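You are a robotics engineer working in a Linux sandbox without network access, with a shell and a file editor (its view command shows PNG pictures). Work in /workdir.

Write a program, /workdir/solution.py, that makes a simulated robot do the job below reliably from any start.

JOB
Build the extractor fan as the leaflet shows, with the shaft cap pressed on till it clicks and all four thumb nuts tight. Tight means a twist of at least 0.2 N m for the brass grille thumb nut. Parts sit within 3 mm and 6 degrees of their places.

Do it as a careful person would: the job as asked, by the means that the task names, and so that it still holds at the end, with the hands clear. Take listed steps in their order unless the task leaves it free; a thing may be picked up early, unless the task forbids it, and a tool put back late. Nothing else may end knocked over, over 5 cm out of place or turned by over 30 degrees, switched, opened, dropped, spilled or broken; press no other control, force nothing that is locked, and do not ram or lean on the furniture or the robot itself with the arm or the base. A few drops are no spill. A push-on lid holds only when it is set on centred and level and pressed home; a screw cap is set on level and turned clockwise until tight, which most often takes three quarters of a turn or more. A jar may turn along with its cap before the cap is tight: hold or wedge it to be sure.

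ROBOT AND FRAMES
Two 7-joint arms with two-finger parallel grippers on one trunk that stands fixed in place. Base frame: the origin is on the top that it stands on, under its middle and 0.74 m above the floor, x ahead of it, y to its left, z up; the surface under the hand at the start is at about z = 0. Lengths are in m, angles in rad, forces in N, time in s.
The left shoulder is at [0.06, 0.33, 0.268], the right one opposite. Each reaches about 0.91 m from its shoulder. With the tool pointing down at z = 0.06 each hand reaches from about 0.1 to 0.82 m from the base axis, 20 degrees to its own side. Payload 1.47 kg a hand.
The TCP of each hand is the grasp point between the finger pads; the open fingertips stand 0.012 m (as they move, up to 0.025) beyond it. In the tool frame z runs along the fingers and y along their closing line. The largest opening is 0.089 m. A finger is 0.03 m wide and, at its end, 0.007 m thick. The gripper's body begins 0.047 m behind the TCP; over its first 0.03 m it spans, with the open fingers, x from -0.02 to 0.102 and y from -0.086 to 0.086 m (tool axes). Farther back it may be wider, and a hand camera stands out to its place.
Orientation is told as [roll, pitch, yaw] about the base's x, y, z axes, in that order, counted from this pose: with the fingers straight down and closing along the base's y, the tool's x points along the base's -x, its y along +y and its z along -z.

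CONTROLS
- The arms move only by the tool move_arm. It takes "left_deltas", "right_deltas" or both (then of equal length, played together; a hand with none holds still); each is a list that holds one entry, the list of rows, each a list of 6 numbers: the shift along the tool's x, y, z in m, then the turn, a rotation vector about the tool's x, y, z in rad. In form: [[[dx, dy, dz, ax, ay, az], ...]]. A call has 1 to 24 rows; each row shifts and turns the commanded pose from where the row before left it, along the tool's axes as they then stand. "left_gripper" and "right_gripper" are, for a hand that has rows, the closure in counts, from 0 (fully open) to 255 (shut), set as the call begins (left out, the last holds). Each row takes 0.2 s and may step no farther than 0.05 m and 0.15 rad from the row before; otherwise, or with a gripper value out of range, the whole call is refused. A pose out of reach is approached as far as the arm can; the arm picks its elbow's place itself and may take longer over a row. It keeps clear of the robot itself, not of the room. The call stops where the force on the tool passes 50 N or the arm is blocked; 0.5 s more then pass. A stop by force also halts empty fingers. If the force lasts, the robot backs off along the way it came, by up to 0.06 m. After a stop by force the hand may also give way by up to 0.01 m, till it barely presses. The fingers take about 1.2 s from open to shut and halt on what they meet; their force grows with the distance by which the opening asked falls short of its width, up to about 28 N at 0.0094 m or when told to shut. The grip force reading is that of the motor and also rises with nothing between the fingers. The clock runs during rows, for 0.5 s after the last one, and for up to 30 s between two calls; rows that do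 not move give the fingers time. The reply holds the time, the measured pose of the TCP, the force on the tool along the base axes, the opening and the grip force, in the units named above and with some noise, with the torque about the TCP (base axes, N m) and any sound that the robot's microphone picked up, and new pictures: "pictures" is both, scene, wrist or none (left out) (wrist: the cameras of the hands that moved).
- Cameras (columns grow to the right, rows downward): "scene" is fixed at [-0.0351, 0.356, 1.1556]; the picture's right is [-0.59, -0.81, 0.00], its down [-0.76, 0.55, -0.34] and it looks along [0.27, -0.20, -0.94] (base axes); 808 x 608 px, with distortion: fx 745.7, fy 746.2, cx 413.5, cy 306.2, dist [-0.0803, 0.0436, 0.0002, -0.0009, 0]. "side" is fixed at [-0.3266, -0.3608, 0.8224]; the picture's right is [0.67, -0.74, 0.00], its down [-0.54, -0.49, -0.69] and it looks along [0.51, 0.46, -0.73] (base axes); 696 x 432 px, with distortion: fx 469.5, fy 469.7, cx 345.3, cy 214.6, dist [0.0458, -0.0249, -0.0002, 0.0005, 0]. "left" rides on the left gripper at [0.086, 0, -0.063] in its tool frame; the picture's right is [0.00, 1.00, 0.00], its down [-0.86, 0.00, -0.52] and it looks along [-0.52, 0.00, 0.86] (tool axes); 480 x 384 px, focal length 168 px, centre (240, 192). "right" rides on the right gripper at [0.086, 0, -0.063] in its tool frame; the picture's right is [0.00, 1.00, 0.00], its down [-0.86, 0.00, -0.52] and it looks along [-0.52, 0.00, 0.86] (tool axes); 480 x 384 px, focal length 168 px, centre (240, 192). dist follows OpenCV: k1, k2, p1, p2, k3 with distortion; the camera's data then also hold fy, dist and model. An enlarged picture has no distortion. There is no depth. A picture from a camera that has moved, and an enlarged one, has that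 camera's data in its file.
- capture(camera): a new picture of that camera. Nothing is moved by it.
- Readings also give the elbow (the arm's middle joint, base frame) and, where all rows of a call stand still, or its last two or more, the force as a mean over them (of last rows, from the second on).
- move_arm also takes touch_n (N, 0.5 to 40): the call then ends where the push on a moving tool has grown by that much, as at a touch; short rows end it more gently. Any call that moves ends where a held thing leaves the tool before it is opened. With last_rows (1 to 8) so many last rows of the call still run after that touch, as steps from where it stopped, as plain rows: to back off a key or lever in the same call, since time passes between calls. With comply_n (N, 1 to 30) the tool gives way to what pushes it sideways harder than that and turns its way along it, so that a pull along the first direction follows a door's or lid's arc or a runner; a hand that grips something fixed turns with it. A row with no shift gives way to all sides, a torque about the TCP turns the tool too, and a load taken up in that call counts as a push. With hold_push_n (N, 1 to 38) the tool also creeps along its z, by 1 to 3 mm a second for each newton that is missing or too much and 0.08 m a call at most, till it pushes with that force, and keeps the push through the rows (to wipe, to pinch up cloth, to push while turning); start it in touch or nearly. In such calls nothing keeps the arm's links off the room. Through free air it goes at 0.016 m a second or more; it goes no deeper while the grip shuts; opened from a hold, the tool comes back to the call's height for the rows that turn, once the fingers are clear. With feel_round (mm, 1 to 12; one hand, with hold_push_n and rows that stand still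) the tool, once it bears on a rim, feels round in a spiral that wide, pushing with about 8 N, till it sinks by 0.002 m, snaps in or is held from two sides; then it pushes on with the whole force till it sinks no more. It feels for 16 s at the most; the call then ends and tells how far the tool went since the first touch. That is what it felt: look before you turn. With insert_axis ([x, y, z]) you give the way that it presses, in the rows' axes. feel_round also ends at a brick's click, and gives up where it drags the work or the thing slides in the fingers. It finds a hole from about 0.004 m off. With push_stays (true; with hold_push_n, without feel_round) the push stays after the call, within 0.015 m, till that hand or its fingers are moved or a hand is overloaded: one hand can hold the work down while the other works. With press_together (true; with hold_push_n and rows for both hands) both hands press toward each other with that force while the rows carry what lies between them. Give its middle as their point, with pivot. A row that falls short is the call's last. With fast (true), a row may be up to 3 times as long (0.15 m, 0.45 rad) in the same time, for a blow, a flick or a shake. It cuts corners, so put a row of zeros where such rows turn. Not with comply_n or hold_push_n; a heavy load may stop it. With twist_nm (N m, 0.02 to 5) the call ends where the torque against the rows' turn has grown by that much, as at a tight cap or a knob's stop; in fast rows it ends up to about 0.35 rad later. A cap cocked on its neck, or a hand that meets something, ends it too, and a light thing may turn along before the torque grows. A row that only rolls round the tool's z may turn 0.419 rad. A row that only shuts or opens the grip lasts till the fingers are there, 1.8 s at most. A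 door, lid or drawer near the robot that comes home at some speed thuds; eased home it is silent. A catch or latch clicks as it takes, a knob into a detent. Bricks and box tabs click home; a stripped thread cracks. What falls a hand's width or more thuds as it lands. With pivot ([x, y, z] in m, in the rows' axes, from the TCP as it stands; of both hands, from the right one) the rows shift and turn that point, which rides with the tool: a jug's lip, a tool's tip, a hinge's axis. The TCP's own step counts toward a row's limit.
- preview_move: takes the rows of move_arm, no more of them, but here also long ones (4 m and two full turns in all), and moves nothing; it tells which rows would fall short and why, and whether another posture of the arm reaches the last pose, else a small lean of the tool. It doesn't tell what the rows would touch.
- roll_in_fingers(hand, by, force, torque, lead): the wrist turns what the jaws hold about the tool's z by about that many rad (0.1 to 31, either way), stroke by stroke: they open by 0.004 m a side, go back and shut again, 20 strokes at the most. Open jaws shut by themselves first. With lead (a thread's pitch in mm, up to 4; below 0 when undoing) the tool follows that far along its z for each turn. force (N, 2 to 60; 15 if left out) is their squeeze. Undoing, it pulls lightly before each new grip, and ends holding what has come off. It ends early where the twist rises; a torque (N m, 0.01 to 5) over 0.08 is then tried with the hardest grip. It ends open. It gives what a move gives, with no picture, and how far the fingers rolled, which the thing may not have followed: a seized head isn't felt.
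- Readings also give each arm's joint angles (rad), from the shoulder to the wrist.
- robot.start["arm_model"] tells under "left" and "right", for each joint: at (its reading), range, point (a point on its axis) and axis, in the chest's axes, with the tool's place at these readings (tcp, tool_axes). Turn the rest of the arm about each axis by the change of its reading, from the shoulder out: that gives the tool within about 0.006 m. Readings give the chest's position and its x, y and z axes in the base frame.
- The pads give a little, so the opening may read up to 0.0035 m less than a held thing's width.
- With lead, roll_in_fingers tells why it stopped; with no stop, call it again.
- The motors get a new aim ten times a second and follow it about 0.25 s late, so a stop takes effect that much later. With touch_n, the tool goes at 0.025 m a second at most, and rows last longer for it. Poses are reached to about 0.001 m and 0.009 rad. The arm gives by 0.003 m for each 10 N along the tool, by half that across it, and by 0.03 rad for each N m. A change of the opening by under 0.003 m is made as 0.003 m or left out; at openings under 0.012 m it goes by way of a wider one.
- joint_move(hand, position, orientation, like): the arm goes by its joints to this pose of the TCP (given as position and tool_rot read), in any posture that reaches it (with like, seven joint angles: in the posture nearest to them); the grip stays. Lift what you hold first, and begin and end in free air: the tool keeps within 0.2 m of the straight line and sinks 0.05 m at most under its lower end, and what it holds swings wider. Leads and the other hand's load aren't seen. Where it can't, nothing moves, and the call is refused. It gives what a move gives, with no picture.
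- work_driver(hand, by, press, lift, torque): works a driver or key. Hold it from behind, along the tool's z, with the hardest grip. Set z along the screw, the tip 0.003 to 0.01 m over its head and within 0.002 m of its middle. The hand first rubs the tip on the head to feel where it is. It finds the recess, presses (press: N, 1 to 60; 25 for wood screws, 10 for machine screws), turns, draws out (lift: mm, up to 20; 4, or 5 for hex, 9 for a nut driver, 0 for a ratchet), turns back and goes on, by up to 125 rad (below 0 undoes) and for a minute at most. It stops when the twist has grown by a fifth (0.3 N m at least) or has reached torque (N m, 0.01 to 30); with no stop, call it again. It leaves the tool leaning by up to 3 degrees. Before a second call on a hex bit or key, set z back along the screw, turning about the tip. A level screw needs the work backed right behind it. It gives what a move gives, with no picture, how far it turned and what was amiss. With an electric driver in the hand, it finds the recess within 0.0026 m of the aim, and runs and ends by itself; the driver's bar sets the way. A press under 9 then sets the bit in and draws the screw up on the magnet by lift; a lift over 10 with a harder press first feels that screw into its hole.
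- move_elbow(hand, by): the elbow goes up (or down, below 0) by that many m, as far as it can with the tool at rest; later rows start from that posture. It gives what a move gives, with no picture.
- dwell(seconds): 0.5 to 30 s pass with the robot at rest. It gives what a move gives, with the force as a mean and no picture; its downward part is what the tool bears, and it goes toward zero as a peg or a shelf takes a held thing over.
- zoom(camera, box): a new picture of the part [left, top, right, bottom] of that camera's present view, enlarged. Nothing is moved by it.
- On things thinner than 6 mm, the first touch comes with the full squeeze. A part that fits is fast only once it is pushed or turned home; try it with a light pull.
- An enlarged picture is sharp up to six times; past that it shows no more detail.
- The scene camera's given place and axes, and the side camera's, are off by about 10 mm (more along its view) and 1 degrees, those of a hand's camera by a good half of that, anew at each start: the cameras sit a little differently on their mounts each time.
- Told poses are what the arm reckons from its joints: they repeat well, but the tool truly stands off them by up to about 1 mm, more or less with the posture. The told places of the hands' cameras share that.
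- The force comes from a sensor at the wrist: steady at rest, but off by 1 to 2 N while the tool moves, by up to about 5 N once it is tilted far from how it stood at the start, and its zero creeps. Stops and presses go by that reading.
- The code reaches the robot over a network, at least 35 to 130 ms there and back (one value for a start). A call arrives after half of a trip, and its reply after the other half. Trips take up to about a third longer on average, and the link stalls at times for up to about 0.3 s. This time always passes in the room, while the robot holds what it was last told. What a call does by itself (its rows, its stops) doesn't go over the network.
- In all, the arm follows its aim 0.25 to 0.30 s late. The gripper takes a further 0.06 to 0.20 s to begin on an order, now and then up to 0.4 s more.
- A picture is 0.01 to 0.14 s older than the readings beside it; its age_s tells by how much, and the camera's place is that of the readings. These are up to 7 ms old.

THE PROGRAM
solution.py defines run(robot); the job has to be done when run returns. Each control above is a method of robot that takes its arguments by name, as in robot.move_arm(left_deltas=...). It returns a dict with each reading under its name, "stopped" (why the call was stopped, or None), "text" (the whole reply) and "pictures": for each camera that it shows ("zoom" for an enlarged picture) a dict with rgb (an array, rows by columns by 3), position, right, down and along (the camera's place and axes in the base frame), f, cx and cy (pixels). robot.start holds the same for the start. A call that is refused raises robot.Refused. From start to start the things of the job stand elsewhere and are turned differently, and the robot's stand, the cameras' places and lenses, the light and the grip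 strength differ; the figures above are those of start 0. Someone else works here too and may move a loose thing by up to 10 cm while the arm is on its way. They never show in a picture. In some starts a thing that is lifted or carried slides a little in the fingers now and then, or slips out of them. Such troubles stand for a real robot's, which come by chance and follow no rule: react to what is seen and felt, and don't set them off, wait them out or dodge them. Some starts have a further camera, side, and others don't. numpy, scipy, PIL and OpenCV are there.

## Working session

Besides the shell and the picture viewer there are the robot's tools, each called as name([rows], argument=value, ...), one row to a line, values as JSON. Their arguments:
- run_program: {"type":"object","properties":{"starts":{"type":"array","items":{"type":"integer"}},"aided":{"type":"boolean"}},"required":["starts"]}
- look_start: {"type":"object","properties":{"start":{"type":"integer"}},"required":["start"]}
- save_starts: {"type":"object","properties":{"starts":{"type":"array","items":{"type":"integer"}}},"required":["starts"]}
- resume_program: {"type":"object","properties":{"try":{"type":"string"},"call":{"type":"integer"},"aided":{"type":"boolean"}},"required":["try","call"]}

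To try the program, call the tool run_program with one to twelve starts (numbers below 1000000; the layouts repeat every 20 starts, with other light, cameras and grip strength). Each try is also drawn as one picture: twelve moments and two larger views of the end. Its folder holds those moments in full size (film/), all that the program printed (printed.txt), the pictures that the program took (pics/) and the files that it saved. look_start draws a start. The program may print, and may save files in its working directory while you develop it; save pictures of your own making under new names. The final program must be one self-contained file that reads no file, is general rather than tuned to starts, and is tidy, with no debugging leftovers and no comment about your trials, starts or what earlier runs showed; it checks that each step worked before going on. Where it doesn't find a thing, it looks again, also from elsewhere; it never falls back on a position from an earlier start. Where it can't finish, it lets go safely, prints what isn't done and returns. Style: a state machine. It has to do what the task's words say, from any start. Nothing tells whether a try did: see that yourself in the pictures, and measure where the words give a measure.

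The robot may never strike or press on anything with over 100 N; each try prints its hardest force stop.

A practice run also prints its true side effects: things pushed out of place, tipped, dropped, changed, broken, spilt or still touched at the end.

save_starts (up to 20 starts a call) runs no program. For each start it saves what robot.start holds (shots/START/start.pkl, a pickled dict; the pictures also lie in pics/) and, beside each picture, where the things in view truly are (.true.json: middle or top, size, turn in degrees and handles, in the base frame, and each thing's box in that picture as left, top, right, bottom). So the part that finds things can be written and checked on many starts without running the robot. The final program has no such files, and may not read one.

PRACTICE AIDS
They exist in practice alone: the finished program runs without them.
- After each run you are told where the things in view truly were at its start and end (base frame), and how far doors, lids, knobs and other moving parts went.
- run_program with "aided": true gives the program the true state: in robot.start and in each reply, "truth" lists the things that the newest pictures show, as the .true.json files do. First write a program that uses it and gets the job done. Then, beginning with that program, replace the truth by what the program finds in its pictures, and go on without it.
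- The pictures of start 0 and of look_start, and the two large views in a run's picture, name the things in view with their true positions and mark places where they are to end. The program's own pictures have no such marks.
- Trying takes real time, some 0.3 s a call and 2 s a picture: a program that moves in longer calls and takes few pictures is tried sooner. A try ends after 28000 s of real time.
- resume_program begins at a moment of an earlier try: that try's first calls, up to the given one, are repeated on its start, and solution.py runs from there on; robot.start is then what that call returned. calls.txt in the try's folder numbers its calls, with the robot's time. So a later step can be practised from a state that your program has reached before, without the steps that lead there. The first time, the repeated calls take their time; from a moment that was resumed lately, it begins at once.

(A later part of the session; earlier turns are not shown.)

```bash
cd /workdir && cat src/45_cell.py
```

```text
# ---------------------------------------------------------------- the bench and getting about on it

def are_apart(things, others):
    return all(a.gap(b, 0.05) > 0.04 for a in things for b in others)


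def overlap(a, b):
    """Whether two parts are in each other's place."""
    return norm(a.middle - b.middle) < min(a.kind.blot, b.kind.blot) or a.gap(b) < -0.003


def can_slide(thing):
    """Whether a part lies on the bench itself, and not on a peg or on the fan."""
    return thing.foot < MAT_TOP + 0.008 and (thing.kind is not SLEEVE or thing.pose.tilt > 1)


def is_frame(thing):
    return thing.shape is FRAME_BULK


class Bench:
    """What is known to be where."""

    def __init__(self):
        self.frame, self.origin = None, Pose(0.3 * X)
        self.floor = [Thing(Shape(Box((0.15, -1, -0.04), (1, 1, 0.16))))]
        self.fixtures = [Thing(MAST)]
        self.loose = []
        self.fitted = []        # their poses count from the frame
        self.phantoms = []      # what looked like a part, but could not be gripped

    def lay_out(self, frame):
        self.frame = upright(flat(frame.p) + Z * MAT_TOP, wrap(frame.yaw, np.pi / 2))
        self.origin = upright(flat(frame.p), self.frame.yaw)
        self.floor = [Thing(Shape(solid), self.origin) for solid in (MAT, TOP)]
        self.fixtures = [Thing(MAST)] + [Thing(Shape(solid), self.origin)
                                         for solid in (LEAFLET, *WALLS)]

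    def fan(self):
        if self.frame is None:
            return []
        return [Thing(FRAME_BULK, self.frame)] + [t.at(self.frame @ t.pose) for t in self.fitted]

    def unfitted(self, kind):
        return kind.count - sum(thing.kind is kind for thing in self.fitted)

    def seat(self, kind):
        """The point where the next part of a kind belongs, counted from the frame."""
        if kind in PRESS_FITS:
            return flat(self.fitted[-1].pose.p) + Z * kind.seat
        return Z * kind.seat + (STUDS[-self.unfitted(kind)] if kind.count > 1 else 0)

    def lying(self, kind):
        return [thing for thing in self.loose if thing.kind is kind]

    def all_found(self, kind):
        return len(self.lying(kind)) >= self.unfitted(kind)

    def neighbours(self, things):
        return [other for other in self.loose
                if other not in things and least_gap([other], things, 0.05) < 0.05]

    def can_hold(self, thing):
        """Whether a loose part could be there: resting on something, and inside no other."""
        fan, blot = self.fan(), thing.kind.blot
        others = [part for part in fan + self.phantoms if part.kind is thing.kind]
        others += [part for part in self.loose if part.kind.blot > blot]
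        return (thing.foot > -0.008 and not any(overlap(thing, other) for other in others)
                and least_gap([thing], self.floor + fan + others) < 0.006)

    def note(self, thing):
        """Enters a loose part, in place of what it overlaps."""
        self.loose = [old for old in self.loose if not overlap(old, thing)] + [thing]

    def forget(self, thing):
        self.loose = [other for other in self.loose if other is not thing]

    def book(self, part):
        """Enters a part as fitted."""
        pose = self.frame.inv() @ part.pose
        self.fitted.append(part.at(upright(flat(pose.p) + Z * part.kind.seat, pose.yaw)))
        self.forget(part)
        self.loose = [other for other in self.loose if self.unfitted(other.kind)]

    def way_out(self, thing):
        """The shift that takes a part on the bench out from under whatever overhangs it."""
        def is_free(shift, margin):
            moved = thing.at(thing.pose.shifted(shift))
            return least_gap([moved], self.floor) > -0.002 and not any(
                other.hides(moved.middle + 100 * Z, moved.points, margin).any() for other in others)

        others = [other for other in self.fan() + self.loose if other is not thing]
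        if not can_slide(thing) or is_free(0.002 * Z, 0.0015):
            return None
        shifts = (d * heading(a) + 0.002 * Z for d in (0.012, 0.024, 0.04) for a in around(12))
        return next((shift for shift in shifts if is_free(shift, 0.005)), None)

    def on_top(self, points):
        """Which of the points lie over the bench's top."""
        return (np.abs(self.origin.into(points)[..., :2]) < TOP.ends[1, :2] - 0.012).all(-1)

    def obstacles(self, but=None):
        loose = [thing for thing in self.loose if thing is not but]
        return self.floor + self.fixtures + self.fan() + loose


class Cell:
    """Both arms on the bench. One moves at a time, and the other makes way for it."""

    def __init__(self, robot):
        self.robot, self.bench = robot, Bench()
        self.arms = [Arm(robot, "left"), Arm(robot, "right")]
        self.active = self.arms[0]

    def other(self, arm):
        return self.arms[self.arms[0] is arm]

    def obstacles(self, arm, but=None):
        """What an arm has to keep clear of, even once the other has made way."""
        return self.bench.obstacles(but) + [self.other(arm).stand]

    def reach(self, arm, tools, obstacles, margin=0.0):
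        """Postures along a run of straight moves that leave the links room, or None."""
        for posture in arm.postures(tools[0]):
            run = []
            for tool in tools:
                posture = arm.follow(posture, tool)
                if posture is None or arm.link_room(posture, obstacles) < margin:
                    break
                run.append(posture)
            else:
                return run
        return None

    def travel(self, arm, posture, tool):
        """Takes an arm to a posture by its joints; tells whether there was a way."""
        route = arm.route(posture, self.obstacles(arm) + self.other(arm).bulk())
        for stop in route or ():
            before = arm.posture, arm.tool
            try:
                arm.swing(stop, tool if stop is route[-1] else arm.tool_at(stop))
            except self.robot.Refused:
                arm.refusals.append(tool)
                return False
            self.active = arm
            why = arm.stopped
            if why and LOST not in why:
                arm.refusals += [tool] * 4
                arm.swing(*before)
            if why:
                raise Setback(f"the {arm.hand} arm was stopped on its way: {why}")
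        return route is not None

    def refuges(self, arm, things):
        """The postures in which an arm can rest clear of some things: (posture, tool)."""
        rolls = arm.posture[6], np.copysign(2, arm.posture[6])
        postures = [folded(bearing, bend, roll) for bearing in np.arange(-1.75, 1.8, 0.35)
                    for bend in (1.5, 0.8) for roll in rolls]
        postures.sort(key=lambda posture: 2 * abs(posture[0] + 0.35) + norm(posture - arm.posture))
        obstacles = self.obstacles(arm)
        return ((posture, arm.tool_at(posture)) for posture in postures
                if are_apart(things, arm.bulk(posture)) and arm.room(posture, obstacles) > 0.012)

    def park(self, arm, things):
        refuges = itertools.islice(self.refuges(arm, things), 5)
        return any(self.travel(arm, *refuge) for refuge in refuges)

    def can_make_way(self, arm, run):
        """Whether the other arm can be clear of an arm's run."""
        idle, swept = self.other(arm), arm.swept(run)
        return are_apart(swept, idle.bulk()) or any(self.refuges(idle, swept))

    def go(self, arm, run, tool):
        """Takes an arm to the first posture of a run, with the other arm clear of all of it."""
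        idle, swept = self.other(arm), arm.swept(run)
        if are_apart(swept, idle.bulk()) and self.travel(arm, run[0], tool):
            return True
        for backing_off in (False, True):
            if backing_off and not (any(self.refuges(idle, swept)) and self.park(arm, idle.bulk())):
                break
            for posture, parked in itertools.islice(self.refuges(idle, swept), 4):
                if (arm.route(run[0], self.obstacles(arm) + idle.bulk(posture))
                        and self.travel(idle, posture, parked) and self.travel(arm, run[0], tool)):
                    return True
        return False

    def covers(self, but=None, looking=None):
        """What may hide things from a camera; looking is the arm that bears the camera."""
        covers = self.bench.fixtures + self.bench.fan() + self.bench.loose
        for arm in self.arms:
            covers += [arm.stand] + [thing for thing in arm.bulk()
                                     if arm is not looking or thing.shape is not CAMERA_CASE]
        return [thing for thing in covers if thing is not but]

    def view(self, arm, point=None, radius=None):
        return View(arm.picture(point, radius), arm.mount, self.covers(looking=arm), arm.gains)

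    def visit(self, point, distance, shunned=()):
        """Brings a hand to where its camera sees a point, but not to a shunned pose."""
        def cost(choice):
            arm, tool, pitch = choice
            return (2 * pitch + 0.15 * arm.tool.turn_to(tool) + 0.3 * (arm is not self.active)
                    + 3 * abs(norm(flat(tool.p - arm.shoulder)) - 0.35))

        choices = [(arm, Pose(point - distance * axes[:, 2], axes), pitch)
                   for arm in self.arms for pitch in (0, 0.4, 0.8) for yaw in around(12)
                   for axes in [pointing_down(yaw, pitch)]]
        for arm, tool, _ in sorted(choices, key=cost):
            eye, hand = (tool @ CAMERA).p, hand_at(tool, arm.opening)
            obstacles = self.obstacles(arm)
            sight = point + np.linspace(0.03, distance, 20)[:, None] * unit(eye - point)
            if (any(norm(eye - (pose @ CAMERA).p) < 0.08 for pose in shunned)
                    or min(thing.room(sight) for thing in obstacles + [arm.stand]) < 0.004
                    or least_gap(hand, obstacles + [arm.stand]) < 0.02
                    or least_gap(hand, [self.other(arm).stand], 0.09) < 0.08):
                continue
            run = self.reach(arm, [tool], obstacles, 0.005)
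            if run and arm.bulk(run[0])[0].room(sight) > 0.01 and self.go(arm, run, tool):
                return arm
        return None

    def locate_frame(self):
        """Finds the frame roughly, in the first pictures or else in new ones."""
        def views():
            for name, picture in self.robot.start["pictures"].items():
                arm = next((arm for arm in self.arms if arm.hand == name), None)
                yield View(picture, covers=self.covers(looking=arm))
            for y in (0.0, 0.2, -0.2):
                arm = self.visit(vec(0.3, y, 0.17), 0.17)
                if arm:
                    yield self.view(arm)
                yield View(self.robot.capture(camera="scene")["pictures"]["scene"],
                           covers=self.covers())

        for view in views():
            fit = find_frame(view)
            if fit.score > FRAME_SCORE and view.share_shown(fit.thing) > 0.5:
                return self.bench.lay_out(fit.thing.pose)
        raise Setback("the fan's frame is nowhere to be seen")

    def calibrate(self, arm):
        """Looks at the frame from all sides to learn where the hand's camera truly sits."""
        frame, sightings = self.bench.frame, []
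        plans = []
        for i, yaw in enumerate(around(6)):
            tool = Pose(frame.p + Z * (0.21, 0.26)[i % 2] + 0.02 * heading(yaw), pointing_down(yaw))
            run = self.reach(arm, [tool], self.obstacles(arm))
            if run and arm.room(run[0], self.obstacles(arm)) > 0.005:
                plans.append((run, tool))
        towards = -np.sign(arm.posture[6])
        for run, tool in sorted(plans, key=lambda plan: towards * plan[0][0][6]):
            if not self.go(arm, run, tool):
                continue
            view = self.view(arm, frame.p + Z * PLATE_TOP, 0.12).without(is_frame)
            fit = find_frame(view)
            if fit.score > FRAME_SCORE and norm(fit.thing.pose.p - frame.p) < 0.08:
                sightings.append((view, fit))
        if len(sightings) < 3:
            raise Setback(f"the {arm.hand} camera does not show the frame")
        mount, frame, miss = calibrate(sightings, arm.mount)
        if miss > 2.5:
            raise Setback(f"the {arm.hand} camera's pictures of the frame disagree")
        arm.mount = mount
        self.bench.lay_out(frame)
        floor = Patch(self.view(arm), self.bench.frame.p, 0.005, 0.25)
        points = self.bench.origin.into(floor.points[floor.seen])
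        grey = np.exp(np.median(floor.log[floor.seen][MAT.distance(points - Z * 0.01) < -0.005], 0))
        arm.gains = grey.mean() / grey
```

```bash
cd /workdir && cat src/20_parts.py && cat src/48_plan.py
```

```text
# ---------------------------------------------------------------- the fan and the bench

STUDS = [vec(a, b, 0) * 0.058 for a, b in ((1, 1), (-1, -1), (-1, 1), (1, -1))]
MAT_TOP = 0.009
PLATE_TOP = 0.036       # this and all heights of the build count from the frame's underside
STUD_TIP = 0.142
SHAFT_TIP = 0.111
LEAD = 0.001            # of the studs' thread


@dataclass(eq=False)
class Kind:
    """One sort of part: its shape (main body first), its look, how it is held, where it goes."""

    name: str
    shape: Shape
    colour: str
    blot: float             # radius of its patch of colour
    score: float            # the share of its outline that a picture must bear out
    leans: tuple            # the leans in which it may be found lying
    width: float            # across the fingers
    tips: float             # height of the fingertips on the part, in a straight grip
    pinch: float            # height of the middle of what the pads bear on
    seat: float             # its height in the finished fan
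    entry: float            # its height where it first meets what it slips on to
    short: float = 0.0      # how far above its seat it is let go
    sides: int = 0          # the ways in which it can be gripped and fitted; 0 if it is round
    repeats: int = 0        # how often its look repeats in a turn; 0 if it is round
    count: int = 1
    gives: float = 0.0      # by how much the grip squashes it
    settles: float = 0.15   # the lean from which it falls back upright
    either_end: bool = False

    def at(self, pose):
        return Thing(self.shape, pose, self)

    def attitudes(self):
        """The ways in which it may lie, closely enough spaced for a fit to start from."""
        step = np.clip(0.007 / self.shape.radius, 0.12, 0.4)
        yaws = [0]
        if self.repeats:
            yaws = around(1 + int(2 * np.pi / self.repeats / step)) / self.repeats
        return [turn(lean * heading(towards)) @ turn(Z * yaw) for lean in self.leans
                for towards in around(1 + int(2 * np.pi * np.sin(lean) / step)) for yaw in yaws]


def spoke(a):
    return Pose(R=turn(Z * a))


def blade(a):
    return Box((0.011, -0.0103, -0.0005), (0.047, 0.0103, 0.0005),
               Pose(Z * 0.007, turn(Z * (a - np.pi / 2)) @ turn(X * 0.387)))


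FRAME = Shape(
    Box((-0.075, -0.075, PLATE_TOP - 0.004), (0.075, 0.075, PLATE_TOP)), Mouth(0.102, PLATE_TOP),
    *[Cylinder(0.006, PLATE_TOP, STUD_TIP - 0.0012, s, (False, False)) for s in STUDS],
    *[Mouth(0.0036, STUD_TIP, s) for s in STUDS])
FRAME_BULK = Shape(     # the plate, the duct under it, the jig's four blocks and the studs
    *[Box((0.051, -0.075, PLATE_TOP - 0.005), (0.075, 0.075, PLATE_TOP), spoke(a))
      for a in around(4)],
    *[Box((0.051, -0.02, 0), (0.06, 0.02, PLATE_TOP), spoke(a + np.pi / 4)) for a in around(4)],
    *[Box((0.051, -0.026, 0), (0.0885, 0.026, PLATE_TOP), spoke(a)) for a in around(4)],
    *[Cylinder(0.006, PLATE_TOP, STUD_TIP, s) for s in STUDS])

ANY_LEAN = (0, 0.4, 0.8, 1.2, np.pi / 2, 2.2, np.pi)
FLAP = Kind(
    "flap", Shape(Cylinder(0.098, 0, 0.003),
                  Box((-0.0058, -0.0166, 0.003), (0.0058, 0.0166, 0.0202))),
    "red", blot=0.045, score=0.66, leans=(0,), width=0.012, tips=0.006, pinch=0.014,
    seat=0.010, entry=PLATE_TOP, sides=2, repeats=2)
GROMMET = Kind(
    "grommet", Shape(Cylinder(0.016, 0, 0.012), Mouth(0.007, 0), Mouth(0.007, 0.012)),
    "black", blot=0.008, score=0.78, leans=ANY_LEAN[:5], width=0.016, tips=0.0025, pinch=0.006,
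    seat=PLATE_TOP, entry=STUD_TIP, short=0.045, count=4, gives=0.004, settles=0.45,
    either_end=True)
MOTOR = Kind(
    "motor", Shape(Cylinder(0.044, 0, 0.0366), Cylinder(0.038, 0.0366, 0.042, rims=(False, True)),
                   Cylinder(0.006, 0.042, 0.0738, rims=(False, False)), Mouth(0.0036, 0.075),
                   *[Box((0.02, -0.0048, 0.012), (0.075, 0.0048, 0.016), spoke(a + np.pi / 4))
                     for a in around(4)],
                   *[Cylinder(0.0172, 0.012, 0.016, s) for s in STUDS],
                   *[Mouth(0.0087, 0.016, s) for s in STUDS]),
    "blue", blot=0.022, score=0.62, leans=(0, 0.22), width=0.044, tips=0.019, pinch=0.029,
    seat=PLATE_TOP, entry=STUD_TIP - 0.012, sides=4, repeats=4)
IMPELLER = Kind(
    "impeller", Shape(Cylinder(0.026, 0, 0.0262), Mouth(0.0078, 0), Mouth(0.0078, 0.0262),
                      *[blade(a) for a in around(7)]),
    "yellow", blot=0.038, score=0.7, leans=(0, np.pi), width=0.026, tips=0.016, pinch=0.021,
    seat=0.078, entry=SHAFT_TIP, short=0.024, repeats=7)
CAP = Kind(
    "cap", Shape(Cylinder(0.018, 0, 0.012), Dome(0.018, 0.012, 0.003), Mouth(0.007, 0)),
    "green", blot=0.009, score=0.74, leans=ANY_LEAN, width=0.018, tips=0.004, pinch=0.007,
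    seat=0.105, entry=SHAFT_TIP, settles=0.4)
SLEEVE = Kind(
    "sleeve", Shape(Cylinder(0.013, 0, 0.072), Mouth(0.007, 0), Mouth(0.007, 0.072)),
    "cream", blot=0.007, score=0.78, leans=(0, np.pi / 2), width=0.013, tips=0.047, pinch=0.058,
    seat=0.052, entry=STUD_TIP, count=4, settles=0.0, either_end=True)
GRILLE = Kind(
    "grille", Shape(Box((-0.075, -0.075, 0), (0.075, 0.075, 0.005)),
                    Box((-0.0168, -0.0168, 0.005), (0.0168, 0.0168, 0.0195)),
                    *[Mouth(0.0078, 0.005, s) for s in STUDS]),
    "white", blot=0.07, score=0.68, leans=(0,), width=0.034, tips=0.007, pinch=0.013,
    seat=0.124, entry=STUD_TIP, sides=4, repeats=4)
NUT = Kind(
    "nut", Shape(Cylinder(0.0254, 0.004, 0.014), Cylinder(0.014, 0, 0.004),
                 Mouth(0.007, 0), Mouth(0.0079, 0.014)),
    "yellow", blot=0.012, score=0.75, leans=ANY_LEAN, width=0.025, tips=0.004, pinch=0.009,
    seat=0.129, entry=STUD_TIP, short=0.006, count=4, settles=0.35)
LEAFLET_ORDER = (FLAP, GROMMET, MOTOR, IMPELLER, CAP, SLEEVE, GRILLE, NUT)
PRESS_FITS = (IMPELLER, CAP)
FASTENERS = (*PRESS_FITS, NUT)
PEG = Shape(Cylinder(0.007, 0, 0.025))      # a sleeve stands on one

# The bench's fixtures, counted from the point of its top under the frame.
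MAT = Box((-0.135, -0.39, -0.02), (0.195, 0.39, MAT_TOP))
TOP = Box((-0.405, -0.68, -0.04), (0.405, 0.68, 0))
WALLS = (Box((0.405, -1, -0.1), (0.7, 1, 1.5)), Box((-0.8, 0.687, -0.1), (0.5, 1, 1.5)),
         Box((-0.8, -1, -0.1), (0.5, -0.687, 1.5)))
LEAFLET = Box((0, -0.215, 0), (0.1, 0.215, 0.3), Pose(X * 0.21, turn(Y * 0.5)))
MAST = Shape(Cylinder(0.095, 0, 0.08), Box((-0.11, -0.028, 0.07), (0.065, 0.028, 0.115)),
             Box((-0.02, -0.02, 0), (0.02, 0.02, 1.0), Pose((-0.012, 0, 0.11), turn(Y * -0.25))))
# ---------------------------------------------------------------- planning how to handle a part

Plan = namedtuple("Plan", "arm tools run opening")      # tool poses in a row, and their postures
Pick = namedtuple("Pick", Plan._fields + ("thing", "load", "direct"))   # direct: fit it as taken

CARRY = STUD_TIP + 0.03             # the height above the frame at which parts are carried
CLEAR = MAT_TOP + CARRY + 0.035     # a height of the TCP from which the arm is free to travel
HOVER = 0.1             # the distances from a grip at which the hand stops to look
NEAR = 0.025
STRAIGHT = 0.31         # the greatest pitch of a grip in which a part is fitted
SHIFTS = (0, 0.006, -0.006, 0.011, -0.011)      # of a part across the pads
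DRAG = 0.05
ROLL_STEP = 0.25
NUT_OPENING = 0.034
UPRIGHT, ON_SIDE, ANYHOW = 0, 4, 8      # the costs of the ways to put a part down


def best_first(trials, patience=6000):
    """Follows up the cheapest of some (cost, trial) pairs, and yields the plans that come of it.

    A trial is a generator: it yields the further costs that it meets, and returns a plan or None.
    """
    heap = [(cost, i, trial) for i, (cost, trial) in enumerate(trials)]
    heapq.heapify(heap)
    while heap and patience:
        patience -= 1
        cost, i, trial = heapq.heappop(heap)
        try:
            heapq.heappush(heap, (cost + next(trial), i, trial))
        except StopIteration as end:
            if end.value:
                yield end.value


def hand_gap(tools, opening, obstacles, needed):
    """The room that a hand has at some poses; the search ends once it is less than needed."""
    least = 0.01
    for tool in tools:
        for thing, other in itertools.product(hand_at(tool, opening), obstacles):
            least = min(least, thing.gap(other, 0.01))
            if least < needed:
                return least
    return least


def path_of(tools):
    """Poses along straight moves through some poses, the lowest first."""
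    return sorted((a.towards(b, share) for a, b in zip(tools, tools[1:])
                   for share in np.linspace(0, 1, 2 + int(norm(a.p - b.p) / 0.025))),
                  key=lambda tool: tool.p[2])


def backed(tool, distance):
    return tool.shifted(-distance * tool.axis)


def grasps(thing):
    """The ways to point the fingers at a part: (the part, either end up; tool axes; pitch)."""
    kind = thing.kind
    ends = [thing]
    if kind.either_end and thing.pose.tilt > 0.8:
        ends.append(thing.at(thing.pose.turned(np.pi * thing.pose.R[:, 0], thing.middle)))
    for part in ends:
        slope = (Z if part.pose.tilt > 0.03 else X) @ part.pose.R
        yaws = around(kind.sides or 24) + (np.pi / 2 if kind.sides else np.arctan2(*slope[1::-1]))
        for yaw, pitch in itertools.product(yaws, wrap(around(42))):
            axes = part.pose.R @ pointing_down(yaw, pitch)
            if axes[2, 2] < -0.25 and axes[2, 0] > -0.65 and abs(axes[2, 1]) < 0.5:
                yield part, axes, pitch


def rests(load):
    """The ways to put a held part down: (cost, the tool's pose counted from the spot)."""
    kind, axis = load.kind, TOOL_DOWN @ load.pose.axis
    level = -np.arctan2(axis[0], axis[2])
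    ways = [(UPRIGHT + 4 * abs(lean), level + lean) for lean in (0, 0.15, -0.15, 0.3, -0.3)
            if abs(lean) <= kind.settles]
    if np.pi / 2 in kind.leans:
        ways += [(ON_SIDE + 4 * abs(lean), level + lean + side) for lean in (0, 0.15, -0.15)
                 for side in (np.pi / 2, -np.pi / 2)]
    for cost, pitch in ways + [(ANYHOW, 0)]:
        tool = Pose(R=pointing_down(0, pitch))
        *hand, part = hand_at(tool, kind.width, load)
        drop = max(0, part.foot + 0.0015 - min(thing.foot for thing in hand))
        if drop < 0.007 or cost == ANYHOW:
            yield cost + 300 * drop, tool.shifted(Z * (drop - part.foot) - flat(part.middle))


class Planner(Scout):
    """A cell that works out how to pick, put down, fit and turn the parts."""

    def __init__(self, robot):
        super().__init__(robot)
        self.failed = []        # the tool poses of grips that did not work

    def effort(self, arm, tool):
        """The cost of taking an arm's tool to a pose."""
        own, other = (norm(flat(tool.p - a.shoulder)) for a in (arm, self.other(arm)))
        return (0.2 * (arm is not self.active) + 0.5 * norm(tool.p - arm.tool.p)
                + 0.08 * norm(tool.R - arm.tool.R)
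                + 4 * max(0, abs(own - 0.4) - 0.15) + 5 * max(0, 0.28 - other)
                + np.interp(arm.crowding(tool), (0, 0.003, 0.1), (0, 5, 25))
                + 2 * likeness(tool, arm.refusals + self.failed))

    def fit_fingers(self, arm, tools, kind, but=None):
        """The opening with which a hand can pass through some poses, and its cost; or None.

        At the lowest of them the fingers open or shut on a part.
        """
        floor, lowest = self.bench.floor, min(tools, key=lambda tool: tool.p[2])
        if hand_gap([lowest], kind.width, floor, 0.0011) < 0.0011:
            return None
        near = [thing for thing in self.obstacles(arm, but) + [arm.stand]
                if thing not in floor and thing.room(lowest.p[None], 0, 0.4) < 0.4]
        for spare in (0.012, 0.006):
            opening = kind.width + spare
            gap = hand_gap(path_of(tools), opening, near, 0.002)
            if gap >= 0.002 and hand_gap([lowest], opening, floor, 0.0011) >= 0.0011:
                return opening, 150 * (0.01 - gap) + 100 * (0.012 - spare)
        return None

    def share_hidden(self, thing, tool):
        """How much of a part other things hide from a hand's camera, on its way in to a pose."""
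        points = thing.points[::1 + len(thing.points) // 30]
        others = [other for other in self.bench.fan() + self.bench.loose if other is not thing]
        eyes = [(backed(tool, distance) @ CAMERA).p for distance in (HOVER, NEAR)]
        return max(np.any([other.hides(eye, points) for other in others], 0).mean() for eye in eyes)

    def workable(self, arm, tools, but=None):
        """The postures for some straight moves, if the other arm can make way for them."""
        run = self.reach(arm, tools, self.obstacles(arm, but))
        return run if run and self.can_make_way(arm, run) else None

    def try_carrying(self, arm, tools, load, but):
        """The trial of straight moves that end where a held part is let go."""
        others = [thing for thing in self.bench.loose if thing is not but]
        fingers = self.fit_fingers(arm, tools, load.kind, but)
        carried = [load.at(tool @ load.pose) for tool in path_of(tools)]
        if not fingers or least_gap(carried, others) < 0.001:
            return None
        opening, cost = fingers
        yield cost
        run = self.workable(arm, tools, but)
        return run and Plan(arm, tools, run, opening)

    def picks(self, things, aside=False):
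        """The ways to take one of some loose parts, to fit it or just to put it aside."""
        def trials():
            for thing in things:
                kind, shift = thing.kind, self.bench.way_out(thing)
                lift = Z * max(MAT_TOP + CARRY - thing.foot, 0.03)
                ways_up[thing] = [lift] if shift is None else [shift, flat(shift) + lift]
                depths = dict.fromkeys((kind.pinch - kind.tips, 0.0035, 0.001))
                for (part, axes, pitch), arm in itertools.product(grasps(thing), self.arms):
                    pinch = part.pose.out(Z * kind.pinch)
                    direct = abs(pitch) < STRAIGHT and not aside
                    cost = (self.effort(arm, backed(Pose(pinch, axes), 0.02))
                            + 1.5 * (1 + axes[2, 2]) + min(3 * abs(pitch), 3) + 3 * (not direct))
                    settled = []
                    for (i, depth), along in itertools.product(enumerate(depths), SHIFTS):
                        offset = (along, 0, depth - fingertip(kind.width))
                        yield (cost + 100 * abs(along) + 0.7 * i,
                               trial(arm, thing, part, pinch, axes, offset, direct, settled))

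        def trial(arm, thing, part, pinch, axes, offset, direct, settled):
            if settled:
                return None
            tool = Pose(pinch + axes @ offset, axes)
            load = part.at(tool.inv() @ part.pose)
            tools = [backed(tool, HOVER), tool, *map(tool.shifted, ways_up[thing])]
            fingers = self.fit_fingers(arm, tools, thing.kind, thing)
            if not fingers or hand_gap([tool], fingers[0], [thing], 0.0015) < 0.0015:
                return None
            rest = min(cost for cost, _ in rests(load))
            yield fingers[1] + (0 if direct else rest) + 5 * self.share_hidden(thing, tool)
            run = not settled and self.workable(arm, tools, thing)
            if not run:
                settled.append(tool)
                return None
            if direct and not any(self.fittings(arm, load, thing)):
                direct = False
                yield 3 + rest
            if direct or rest < ANYHOW and any(self.set_downs(arm, load, thing)):
                settled.append(tool)
                return Pick(arm, tools, run, fingers[0], thing, load, direct)
            return None

        ways_up = {}
        return best_first(trials(), 15000)

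    def ways_clear(self, thing):
        """The shifts along the bench that give a loose part more room: (cost, shift)."""
        floor, arm = self.bench.floor, self.active
        others = self.obstacles(arm, thing) + [arm.stand]
        if not can_slide(thing):
            return
        for shift in DRAG * np.array([heading(a) for a in around(16)]):
            path = [thing.at(thing.pose.shifted(shift * share + Z * 0.002))
                    for share in np.linspace(0.15, 1, 6)]
            end = path[-1]
            if least_gap(path, others) > -0.001 and self.bench.on_top(end.points).all():
                room = least_gap([end], [other for other in others if other not in floor], 0.04)
                yield (100 * (0.04 - room + end.gap(floor[0]))
                       + 50 * arm.crowding(Pose(end.middle, TOOL_DOWN))), shift

    def drags(self, things):
        """The ways to draw one of some parts to more room, under the shut fingertips."""
        def trials():
            leans = [0 * Z] + [lean * heading(a) for lean in (0.15, 0.3) for a in around(8)]
            for thing in things:
                ways = list(self.ways_clear(thing))
                top = flat(thing.middle) + Z * thing.points[:, 2].max()
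                if not ways:
                    continue
                for lean, yaw, arm in itertools.product(leans, around(8), self.arms):
                    axes = turn(lean) @ pointing_down(yaw)
                    cost = self.effort(arm, Pose(top, axes)) + 6 * norm(lean)
                    for x, y in itertools.product((0, 0.011, -0.011), (0, 0.005, -0.005)):
                        start = Pose(top - axes @ (x, y, fingertip(0)), axes)
                        yield cost + 60 * abs(x) + 150 * abs(y), trial(arm, thing, start, ways)

        def trial(arm, thing, start, ways):
            others = self.obstacles(arm, thing) + [arm.stand]
            if hand_gap(path_of([backed(start, HOVER), start]), 0, others, 0.001) < 0.001:
                return None
            for cost, shift in sorted(ways, key=lambda way: way[0] - 100 * way[1] @ start.axis):
                end = start.shifted(shift)
                tools = [backed(start, HOVER), start, end, backed(end, HOVER)]
                if hand_gap(path_of(tools[1:]), 0, others, 0.001) >= 0.001:
                    yield cost + 3 * self.share_hidden(thing, start)
                    run = self.workable(arm, tools, thing)
                    return run and Pick(arm, tools, run, 0.0, thing, None, False)
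            return None

        return best_first(trials())

    def set_downs(self, arm, load, but=None):
        """The ways to put a held part down on a free spot of the mat."""
        bench, radius = self.bench, load.shape.radius
        low, high = MAT.ends[:, :2] + vec(1, -1)[:, None] * (radius + 0.01)
        spots = bench.origin.out([(x, y, MAT_TOP) for x in np.arange(low[0], high[0], 0.04)
                                  for y in np.arange(low[1], high[1], 0.04)])
        others = [thing for thing in self.obstacles(arm, but) + [arm.stand]
                  if thing not in bench.floor]
        ways = sorted(rests(load), key=lambda way: way[0])[:4]

        def trials():
            for spot in spots:
                room = min(thing.room(spot[None] + Z * 0.01, radius, 0.07) for thing in others)
                if room <= 0.005:
                    continue
                awkward = 3 * abs(norm(flat(spot - arm.shoulder)) - 0.4)
                for (cost, rest), yaw in itertools.product(ways, around(12)):
                    tool = upright(spot, yaw) @ rest
                    yield (cost + awkward + 30 * (0.07 - room) + self.effort(arm, tool),
                           self.try_carrying(arm, [tool.shifted(Z * 0.12), tool], load, but))

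        return best_first(trials(), 300)

    def over_seat(self, load, spin, height):
        """The tool's pose that holds a part over its seat, at a height above the frame."""
        place = upright(flat(self.bench.seat(load.kind)) + Z * height, spin)
        return self.bench.frame @ place @ load.pose.inv()

    def fittings(self, arm, load, but=None):
        """The ways to bring a held part to its seat: from a look-out, over it, and down."""
        kind = load.kind

        def trials():
            for spin in around(kind.sides or 12):
                high, low = (self.over_seat(load, spin, z) for z in (CARRY, kind.seat + kind.short))
                tools = [high.shifted(-0.05 * flat(high.R[:, 0])), high, low]
                yield (max(self.effort(arm, tool) for tool in tools[:2]),
                       self.try_carrying(arm, tools, load, but))

        return best_first(trials())

    def sweep(self, arm, posture, way, nut):
        """The postures through which a hand on a nut is free to roll one way about its z."""
        tool, obstacles, run = arm.tool_at(posture), self.obstacles(arm, nut), []
        while len(run) * ROLL_STEP < 5.9:
            tool = tool @ Pose(R=turn(Z * way * ROLL_STEP))
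            posture = arm.follow(posture, tool)
            if (not arm.allows(posture, 0.22) or arm.link_room(posture, obstacles) < 0
                    or arm.crowding(tool) > 0 or any(are_alike(tool, no) for no in arm.refusals)
                    or hand_gap([tool], NUT_OPENING, obstacles + [arm.stand], 0.002) < 0.002):
                break
            run.append(posture)
        return run

    def descents(self, thing, point, opening):
        """The ways to bring the fingertips straight down to a point at a part on the fan."""
        def trial(arm, tool):
            tools = [Pose(flat(tool.p) + Z * CLEAR, tool.R), tool]
            run = self.workable(arm, tools, thing)
            if not run or hand_gap(tools[:1], opening, self.obstacles(arm, thing), 0.008) < 0.008:
                return None
            if thing.kind is NUT:
                stroke = self.sweep(arm, run[-1], 1, thing) + self.sweep(arm, run[-1], -1, thing)
                yield max(0, 5.2 - len(stroke) * ROLL_STEP) / 2
                run = len(stroke) > 3 and self.can_make_way(arm, stroke) and run + stroke
            return run and Plan(arm, tools, run, opening)

        tools = [Pose(point + Z * fingertip(opening), pointing_down(yaw)) for yaw in around(12)]
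        return best_first((self.effort(arm, tool), trial(arm, tool))
                          for arm in self.arms for tool in tools)

    def set_out(self, plans, there=lambda plan: False):
        """Takes an arm to the start of the first plan that it can get to; gives that plan."""
        for plan in itertools.islice(plans, 24):
            arm = plan.arm
            if likeness(plan.tools[0], arm.refusals) > 3:
                continue
            if not arm.load and abs(arm.opening - plan.opening) > 0.002:
                arm.grip(plan.opening)
            if there(plan) or self.go(arm, plan.run, plan.tools[0]):
                return plan
        return None
```

```bash
cd /workdir && cat src/30_vision.py | sed -n 1,206p && cat /tmp/t8.py && cat /tmp/t2.py && cat dev/hook.py dev/drive.py
```

```text
# ---------------------------------------------------------------- pictures

class View:
    """A picture, the camera's pose, and what may stand in front of the things in it."""

    def __init__(self, picture, mount=Pose(), covers=(), gains=1.0):
        self.rgb = np.ascontiguousarray(picture["rgb"], np.uint8)
        axes = np.array([picture[k] for k in ("right", "down", "along")], float).T
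        self.told = Pose(picture["position"], axes)
        self.camera = self.told @ mount
        self.f = vec(picture["f"], picture.get("fy", picture["f"]))
        self.centre = vec(picture["cx"], picture["cy"]) - 0.5
        self.dist = picture.get("dist")
        self.size = vec(self.rgb.shape[1], self.rgb.shape[0])
        self.covers = list(covers)
        self.tone = cv2.GaussianBlur((self.rgb * gains).astype(np.float32), (0, 0), 0.8)

    def without(self, uncover):
        """The same view, less the covers for which uncover holds."""
        view = copy.copy(self)
        view.covers = [cover for cover in self.covers if not uncover(cover)]
        return view

    def project(self, points):
        c = self.camera.into(points)
        xy = c[..., :2] / np.maximum(c[..., 2:], 1e-4)
        if self.dist is not None:
            r2 = np.minimum((xy ** 2).sum(-1, keepdims=True), 2.5)
            xy = xy * (1 + self.dist[0] * r2 + self.dist[1] * r2 ** 2)
        return xy * self.f + self.centre

    def rays(self, uv):
        """The directions through pixels of a picture without distortion."""
        xy = (np.asarray(uv, float) - self.centre) / self.f
        return unit(np.insert(xy, 2, 1, axis=-1) @ self.camera.R.T)

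    def on_level(self, uv, z):
        ray = self.rays(uv)
        return self.camera.p + ray * (z - self.camera.p[2]) / np.minimum(ray[..., 2:], -1e-3)

    def pixel(self, point):
        """The size of a pixel at that point, in m."""
        return max(self.camera.into(point)[2], 0.02) / self.f[0]

    def shows(self, points, margin=3):
        uv = self.project(points)
        seen = ((uv > margin) & (uv < self.size - 1 - margin)).all(-1)
        for cover in self.covers:
            seen[seen] = ~cover.hides(self.camera.p, points[seen], 0.0007)
        return seen

    def share_shown(self, thing):
        return self.shows(thing.points[::1 + len(thing.points) // 150]).mean()

    def outline(self, thing, spacing=5, whole=False):
        """The edge points of a thing that should show, and their tangents (base frame)."""
        eye = thing.pose.into(self.camera.p)
        edges = thing.shape.edges(eye, spacing * self.pixel(thing.middle))
        towards = unit(eye - edges[:, :3])
        keep = ~thing.shape.hides(eye, edges[:, :3] + 0.0006 * towards, -0.0001)
        keep &= np.abs((towards * edges[:, 3:]).sum(1)) < 0.97
        points, tangents = thing.pose.out(edges[keep, :3]), edges[keep, 3:] @ thing.pose.R.T
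        seen = slice(None) if whole else self.shows(points)
        return points[seen], tangents[seen]

    def find_edges(self, points, tangents, reach):
        """Looks across the outline for the likeliest edge within reach of each point.

        Gives the direction of each search, how far along it the edge lies, and its clearness.
        """
        uv = self.project(points)
        along = unit(self.project(points + 1e-4 * tangents) - uv)
        across = along[:, ::-1] * (1, -1)
        slant = np.stack([((self.project(points + 1e-4 * d) - uv) * across).sum(1) / 1e-4
                          for d in (X, Y, Z)], 1)
        reach = max(reach / self.pixel(points.mean(0)), 2.0)
        step = max(0.5, reach / 14)
        offsets = np.arange(-reach - 2 * step, reach + 2.5 * step, step)
        at = uv[:, None] + across[:, None] * offsets[:, None]
        tone = sum(sample(self.tone, at + k * along[:, None]) for k in (-1.5, 0, 1.5)) / 3
        level = tone.mean((1, 2))[:, None] + 20
        slope = norm(np.gradient(tone, axis=1), axis=2) / level / min(step, 1.5)
        a, b, c = slope[:, :-2], slope[:, 1:-1], slope[:, 2:]
        clearness = np.where((b >= a) & (b > c), b ** 2 / (b ** 2 + 0.04 ** 2), 0)
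        i, k = np.arange(len(uv)), (clearness * np.exp(-(offsets[1:-1] / reach) ** 2)).argmax(1)
        fine = 0.5 * (a - c)[i, k] / np.minimum((a - 2 * b + c)[i, k], -1e-9)
        found = offsets[k + 1] + step * np.clip(fine, -1, 1)
        return unit(slant), found / norm(slant, axis=1), clearness[i, k]


def sample(image, uv):
    uv = np.clip(uv, -10, 4000).astype(np.float32)
    return cv2.remap(image, uv[..., 0], uv[..., 1], cv2.INTER_LINEAR,
                     borderMode=cv2.BORDER_REPLICATE)


# ---------------------------------------------------------------- fitting shapes to pictures

Fit = namedtuple("Fit", "thing score spread")
FRAME_SCORE = 0.73


def leeway(shift, swing, axes=np.eye(3)):
    """How far a pose may be off along and about these axes: its columns are such errors."""
    return np.kron(np.eye(2), axes) * np.r_[np.broadcast_to(shift, 3), np.broadcast_to(swing, 3)]


def fit_edges(views, guess, free, reach):
    """Moves a thing, within its leeway, till its outline lies on the edges in the views."""
    x, thing, pivot = np.zeros(6), guess, guess.middle
    for reach in np.r_[np.geomspace(reach, 0.0006, 6), 0.0005]:
        rows, offsets, weights, scales = [], [], [], []
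        for view in views:
            points, tangents = view.outline(thing)
            if len(points) < 4:
                continue
            across, offset, clearness = view.find_edges(points, tangents, reach)
            pixel = view.pixel(pivot)
            rows.append(np.hstack([across, np.cross(points - thing.middle, across)]) @ free)
            offsets.append(offset)
            noise = np.hypot(0.5 * pixel, 0.0001 + reach / 8)
            weights.append(clearness * min(1, 60 / len(points)) / noise ** 2)
            scales.append(np.full(len(points), max(reach / 3, 0.7 * pixel)))
        if not rows:
            return Fit(guess, 0.0, free @ free.T)
        J, offset, weight, scale = map(np.concatenate, (rows, offsets, weights, scales))
        step = np.zeros(6)
        for strictness in (0.3, 1, 1, 1):
            w = weight / (1 + ((offset - J @ step) / scale) ** 2) ** strictness
            spread = np.linalg.inv(J.T @ (J * w[:, None]) + np.eye(6))
            step = spread @ (J.T @ (w * offset) - x)
        x += step
        twist = free @ x
        thing = guess.at(guess.pose.turned(twist[3:], pivot).shifted(twist[:3]))
    return Fit(thing, edge_marks(views, thing).mean(), free @ spread @ free.T)


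def edge_marks(views, thing):
    """For each point of a thing's outline, from 0 to 1, how well it lies on a clear edge."""
    marks = [np.zeros(1)]
    for view in views:
        points, tangents = view.outline(thing)
        if len(points) >= 4:
            near = np.hypot(0.00035, 0.9 * view.pixel(thing.middle))
            _, offset, clearness = view.find_edges(points, tangents, 1.5 * near)
            marks.append(np.sqrt(clearness) * np.exp(-0.5 * (offset / near) ** 2))
    return np.concatenate(marks)


def find_frame(view):
    """Searches a whole picture for the frame; to a camera that is off it seems higher or lower."""
    def merit(fit):
        return fit.score * min(1, view.share_shown(fit.thing) / 0.7)

    fits = []
    for error in (0, 0.014, -0.014, 0.028, -0.028):
        fits += frames_at(view, MAT_TOP + PLATE_TOP + error)
        if max(map(merit, fits)) > FRAME_SCORE + 0.1:
            break
    return max(fits, key=merit)


def frames_at(view, level):
    """Fits the frame where something like its plate and bore shows at a level."""
    cell = 0.003
    grid = np.stack(np.meshgrid(np.arange(0, 0.75, cell), np.arange(-0.6, 0.6, cell), [level],
                                indexing="ij"), -1)[:, :, 0]
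    seen = view.shows(grid.reshape(-1, 3)).reshape(grid.shape[:2])
    grey = cv2.GaussianBlur(np.log(sample(view.tone, view.project(grid)).sum(2) + 30), (0, 0), 1.3)
    dx, dy = np.gradient(grey)
    lie = (dx + 1j * dy) ** 2 / (dx ** 2 + dy ** 2 + 0.04 ** 2) * seen
    guesses = []
    for yaw in np.radians(np.arange(-40, 50, 10)):
        edges = np.vstack([e for solid in FRAME.solids[:2] for e in solid.edges(None, cell)])
        edges = edges[edges[:, 2] > PLATE_TOP - 0.001].reshape(-1, 3) @ turn(Z * yaw).T
        stencil = np.zeros((75, 75), complex)
        stencil[tuple(np.round(edges[::2, :2].T / cell).astype(int) + 37)] = \
            -(edges[1::2, 0] + 1j * edges[1::2, 1]) ** 2
        match = sum(cv2.filter2D(part(lie), -1, part(stencil)) for part in (np.real, np.imag))
        for peak in np.argwhere(match == cv2.dilate(match, np.ones((21, 21)))):
            guesses.append((match[tuple(peak)], grid[tuple(peak)] - Z * PLATE_TOP, yaw))
    guesses.sort(key=lambda guess: -guess[0])
    free = leeway(0.015, (0.02, 0.02, 0.1))
    return [fit_edges([view], Thing(FRAME, upright(p, yaw)), free, 0.007)
            for _, p, yaw in guesses[:6]]


def calibrate(sightings, mount):
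    """The camera's true mount and the frame's pose, from (view, fit of the frame) pairs."""
    slack = leeway(0.0004, 0.0015) ** 2
    first = sightings[0][1].thing.pose

    def unpack(x):
        return mount @ Pose(x[:3], turn(x[3:6])), upright((x[6], x[7], MAT_TOP), x[8])

    def misses(x):
        mounted, frame = unpack(x)
        found = [x[:6] / 0.02]
        for view, fit in sightings:
            seen = fit.thing.at(view.camera @ (view.told @ mounted).inv() @ frame)
            miss = np.r_[seen.middle - fit.thing.middle, turn_of(seen.pose.R @ fit.thing.pose.R.T)]
            found.append(np.linalg.solve(np.linalg.cholesky(fit.spread + slack), miss))
        return np.concatenate(found)

    result = least_squares(misses, np.r_[np.zeros(6), first.p[:2], first.yaw], loss="soft_l1")
    return (*unpack(result.x), float(np.sqrt(np.mean(result.fun ** 2))))
exec(open('dev/lib.py').read())
rs=[r for r in records('027_start2006','fit_held') if r[2][1].kind is GROMMET]
ims=[]
for i,r in enumerate(rs):
    v,held,tool,op=r[2]
    if r[3] and norm(r[3].middle-held.middle)>0.004:
        print(i,tool.p,tool.into(r[3].middle)-tool.into(held.middle))
        h=squashed(held,tool,op)
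        f0=fit_edges([v],h,leeway((0.0008, 0.0003, 0.0001), (0.01, 0.03, 0.04), tool.R),0.002); print(f0.score, edge_marks([v],squashed(r[3],tool,op)).mean())
        ims+=[draw(v,[],1,gamma=.5),draw(v,[f0.thing],1,gamma=.5),draw(v,[squashed(r[3],tool,op)],1,gamma=.5)]
cv2.imwrite('v/a.png',np.vstack([np.hstack(ims[i:i+3]) for i in range(0,len(ims),3)])[:,:,::-1])
exec(open('/workdir/dev/lib.py').read())
exec(open('/workdir/dev/fake.py').read())
def job_from(run,n,k=-1):
    st=[r for r in records(run,'state')][k]
    J=Job(FakeRobot(n)); b=J.bench; b.lay_out(st[2]); b.frame=st[2]; b.loose=st[3]; b.fitted=st[4]; b.fixtures+=st[5]
    return J
if __name__=='__main__':
  for run,n,kind,pose in (('021_start62',2,NUT,None),('021_start72',12,GROMMET,None),('021_start68',8,GROMMET,None)):
    J=job_from(run,n); b=J.bench
    t=[r[3].thing for r in records(run,'recognise') if r[3] and r[2][1] is kind and r[3].thing.foot<0.02][-1] if n!=8 else b.lying(kind)[0]
    b.loose=[x for x in b.loose if x.kind is not kind]+[t]
    print(run,b.frame.p,b.frame.yaw,t.pose.p,t.pose.axis,'rel',b.frame.into(t.middle),'way_out',b.way_out(t))
    t0=time.time(); p=next(J.picks([t]),None); print(time.time()-t0,p and (p.arm.hand,p.tools[1].p,p.tools[1].axis))
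# ---- dev hook: records calls of chosen functions for offline replay, and logs to a file
import pickle, time, sys, io, traceback
np.set_printoptions(precision=4,suppress=True,linewidth=200)
_G=globals(); _T0=time.time(); _LOG=open('log.txt','w'); _REC=open('rec.pkl','wb')
def L(*a): _LOG.write(' '.join(map(str,(f'{time.time()-_T0:5.0f}',*a)))+'\n'); _LOG.flush()
class _P(pickle.Pickler):
    def persistent_id(s,o):
        if isinstance(o,(Shape,Kind)):
            for k,v in _G.items():
                if v is o: return ('g',k)
                if isinstance(v,Kind) and v.shape is o: return ('s',k)
        if isinstance(o,View):
            d={k:v for k,v in o.__dict__.items() if k not in('rgb','tone')}
            d['gains']=(cv2.GaussianBlur(o.rgb.astype('f4'),(0,0),0.8).sum((0,1))/o.tone.sum((0,1)))**-1
            return ('v',cv2.imencode('.jpg',o.rgb,[cv2.IMWRITE_JPEG_QUALITY,97,cv2.IMWRITE_JPEG_SAMPLING_FACTOR,cv2.IMWRITE_JPEG_SAMPLING_FACTOR_444])[1],d)
        if isinstance(o,tuple) and hasattr(o,'_fields'): return ('n',type(o).__name__,tuple(o))
        if isinstance(o,(Shape,Thing,Pose,Cylinder,Box,Dome,Mouth,Balls,Squashed)):
            return ('o',type(o).__name__,{k:v for k,v in o.__dict__.items() if not(k=='points' and isinstance(o,Thing))})
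def rec(*o): _P(_REC).dump(o); _REC.flush()
def short(o):
    if isinstance(o,Thing): return f'{o.kind.name if o.kind else "thing"}{o.pose.p.round(4)} t{o.pose.tilt:.2f} y{o.pose.yaw:.2f}'
    if isinstance(o,Fit): return f'{short(o.thing)} s{o.score:.2f}'
    if isinstance(o,Kind): return o.name
    if isinstance(o,Arm): return o.hand
    if isinstance(o,Pose): return f'P{o.p.round(4)}'
    if isinstance(o,View): return 'v'
    if isinstance(o,(list,tuple)) and len(o)<5: return '('+', '.join(map(short,o))+')'
    if isinstance(o,(float,np.floating)): return f'{o:.4f}'
    return str(o)[:60].replace('\n',' ')
def spy(owner,name,keep=False):
    f=_G[name] if owner is None else getattr(owner,name)
    def g(*a,**k):
        r=f(*a,**k); b=a if owner is None or owner is Arm else a[1:]
        L(' ',name,*map(short,b),'->',short(r))
        if keep: rec(name,b,r)
        return r
    _G.__setitem__(name,g) if owner is None else setattr(owner,name,g)
spy(None,'fit_held',True)
_rc=recognise
def recognise(v,k,seed):
    r=_rc(v,k,seed); who=sys._getframe(1).f_code.co_name
    if r or who=='refit': L('  recognise',k.name,seed,short(r),vs(r.thing) if r else '')
    if r or who=='refit' or k.colour not in('black','cream'): rec('recognise',(v,k,seed),r)
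    return r
for _n in ('see_on_fan','refit'): spy(Scout,_n)
for _n in ('push','touch','roll','twist'): spy(Arm,_n)
_TRUTH=[[]]; _NOW=[0]; _N=[0]
_NAMES={'flap':'flap','motor':'motor','impeller':'impeller','grille':'fan grille','grommet':'grommet','sleeve':'sleeve','cap':'cap','nut':'nut'}
def vs(t):
    T=[x for x in _TRUTH[0] if _NAMES[t.kind.name] in x['name']]
    if not T: return 'no truth'
    x=min(T,key=lambda x:norm(t.middle-x['centre']))
    return f"err{((t.middle-x['centre'])*1000).round(1)} tilt {np.degrees(t.pose.tilt):.0f}/{x['tilt']}"
class _Robot:
    def __init__(s,r): s.r=r; s.start=r.start; s.Refused=r.Refused
    def __getattr__(s,n):
        f=getattr(s.r,n)
        def g(**k):
            _N[0]+=1
            try: r=f(**k)
            except s.Refused as e: L('    REFUSED',n,str(e)[:200],{a:b for a,b in k.items() if 'deltas' not in a}); raise
            _NOW[0]=r.get('time',_NOW[0])
            if r.get('pictures') and 'truth' in r: _TRUTH[0]=r['truth']
            if n in('move_arm','joint_move'):
                h=k.get('hand') or ('left' if 'left_deltas' in k else 'right')
                extra=[l[:170] for l in r['text'].split('\n') if not l.startswith(('left_','right_','chest','time','head','left joints allow','right joints allow'))]
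                L(f'    #{_N[0]} {_NOW[0]}',n[:2],h[0],r[h+'_position'],r[h+'_tool_rot'],'F',r[h+'_wrist_force'],'T',r[h+'_torque'][2],'w',r[h+'_width'],'q',np.round(r[h+'_joint angles'],1).tolist() if n[0]=='j' else '',*extra)
            return r
        return g
_fe=fit_edges; _KEEP=[None]
def fit_edges(views,guess,free,reach):
    r=_fe(views,guess,free,reach); who=sys._getframe(1).f_code.co_name
    if who=='<genexpr>': who=sys._getframe(2).f_code.co_name
    if who in('grip','locate_fan','see_on_fan','fit_from'):
        L('  fit',who,short(r),'moved',((r.thing.middle-guess.middle)*1000).round(1),vs(r.thing) if guess.kind else ''); rec(who,(views,guess,free,reach),r)
    return r
class Job(Job):
    def sees_load(self,arm):
        old=arm.load.pose; r=super().sees_load(arm); new=arm.load.pose
        L('  in hand',bool(r),((new.p-old.p)*1000).round(1),np.degrees(turn_of(new.R@old.R.T)).round(1),vs(arm.held)); return r
def _wrap(n):
    f=getattr(Job,n)
    def g(self):
        L(f'== {n} {self.kind and self.kind.name} t={_NOW[0]} call={_N[0]}')
        try: r=f(self)
        except Exception as e: L('!! ',repr(e)); raise
        if n in('find','approach') and self.pick and self.pick.load:
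            p=self.pick; L('  pick',p.arm.hand,short(p.thing),'pitch',round(angle(p.load.pose.axis,-Z),2),'pinch',(p.load.pose.out(Z*p.thing.kind.pinch)*1000).round(1),p.direct)
        if n=='next_part': rec('state',self.bench.frame,self.bench.loose,self.bench.fitted,self.bench.fixtures[5:],[(a.mount,a.gains) for a in self.arms])
        return r
    setattr(Job,n,g)
for _s in State:
    if _s is not State.DONE: _wrap(_s.name.lower())
_print=print
def print(*a): L('PRINT',*a); _print(f'[{_NOW[0]:.0f}]',*[str(x)[:110] for x in a])
def run(robot):
    try: Job(_Robot(robot)).run()
    except Exception: L(traceback.format_exc()); _print(traceback.format_exc()[-700:])
    _print('real',round(time.time()-_T0),'sim',_NOW[0])
```

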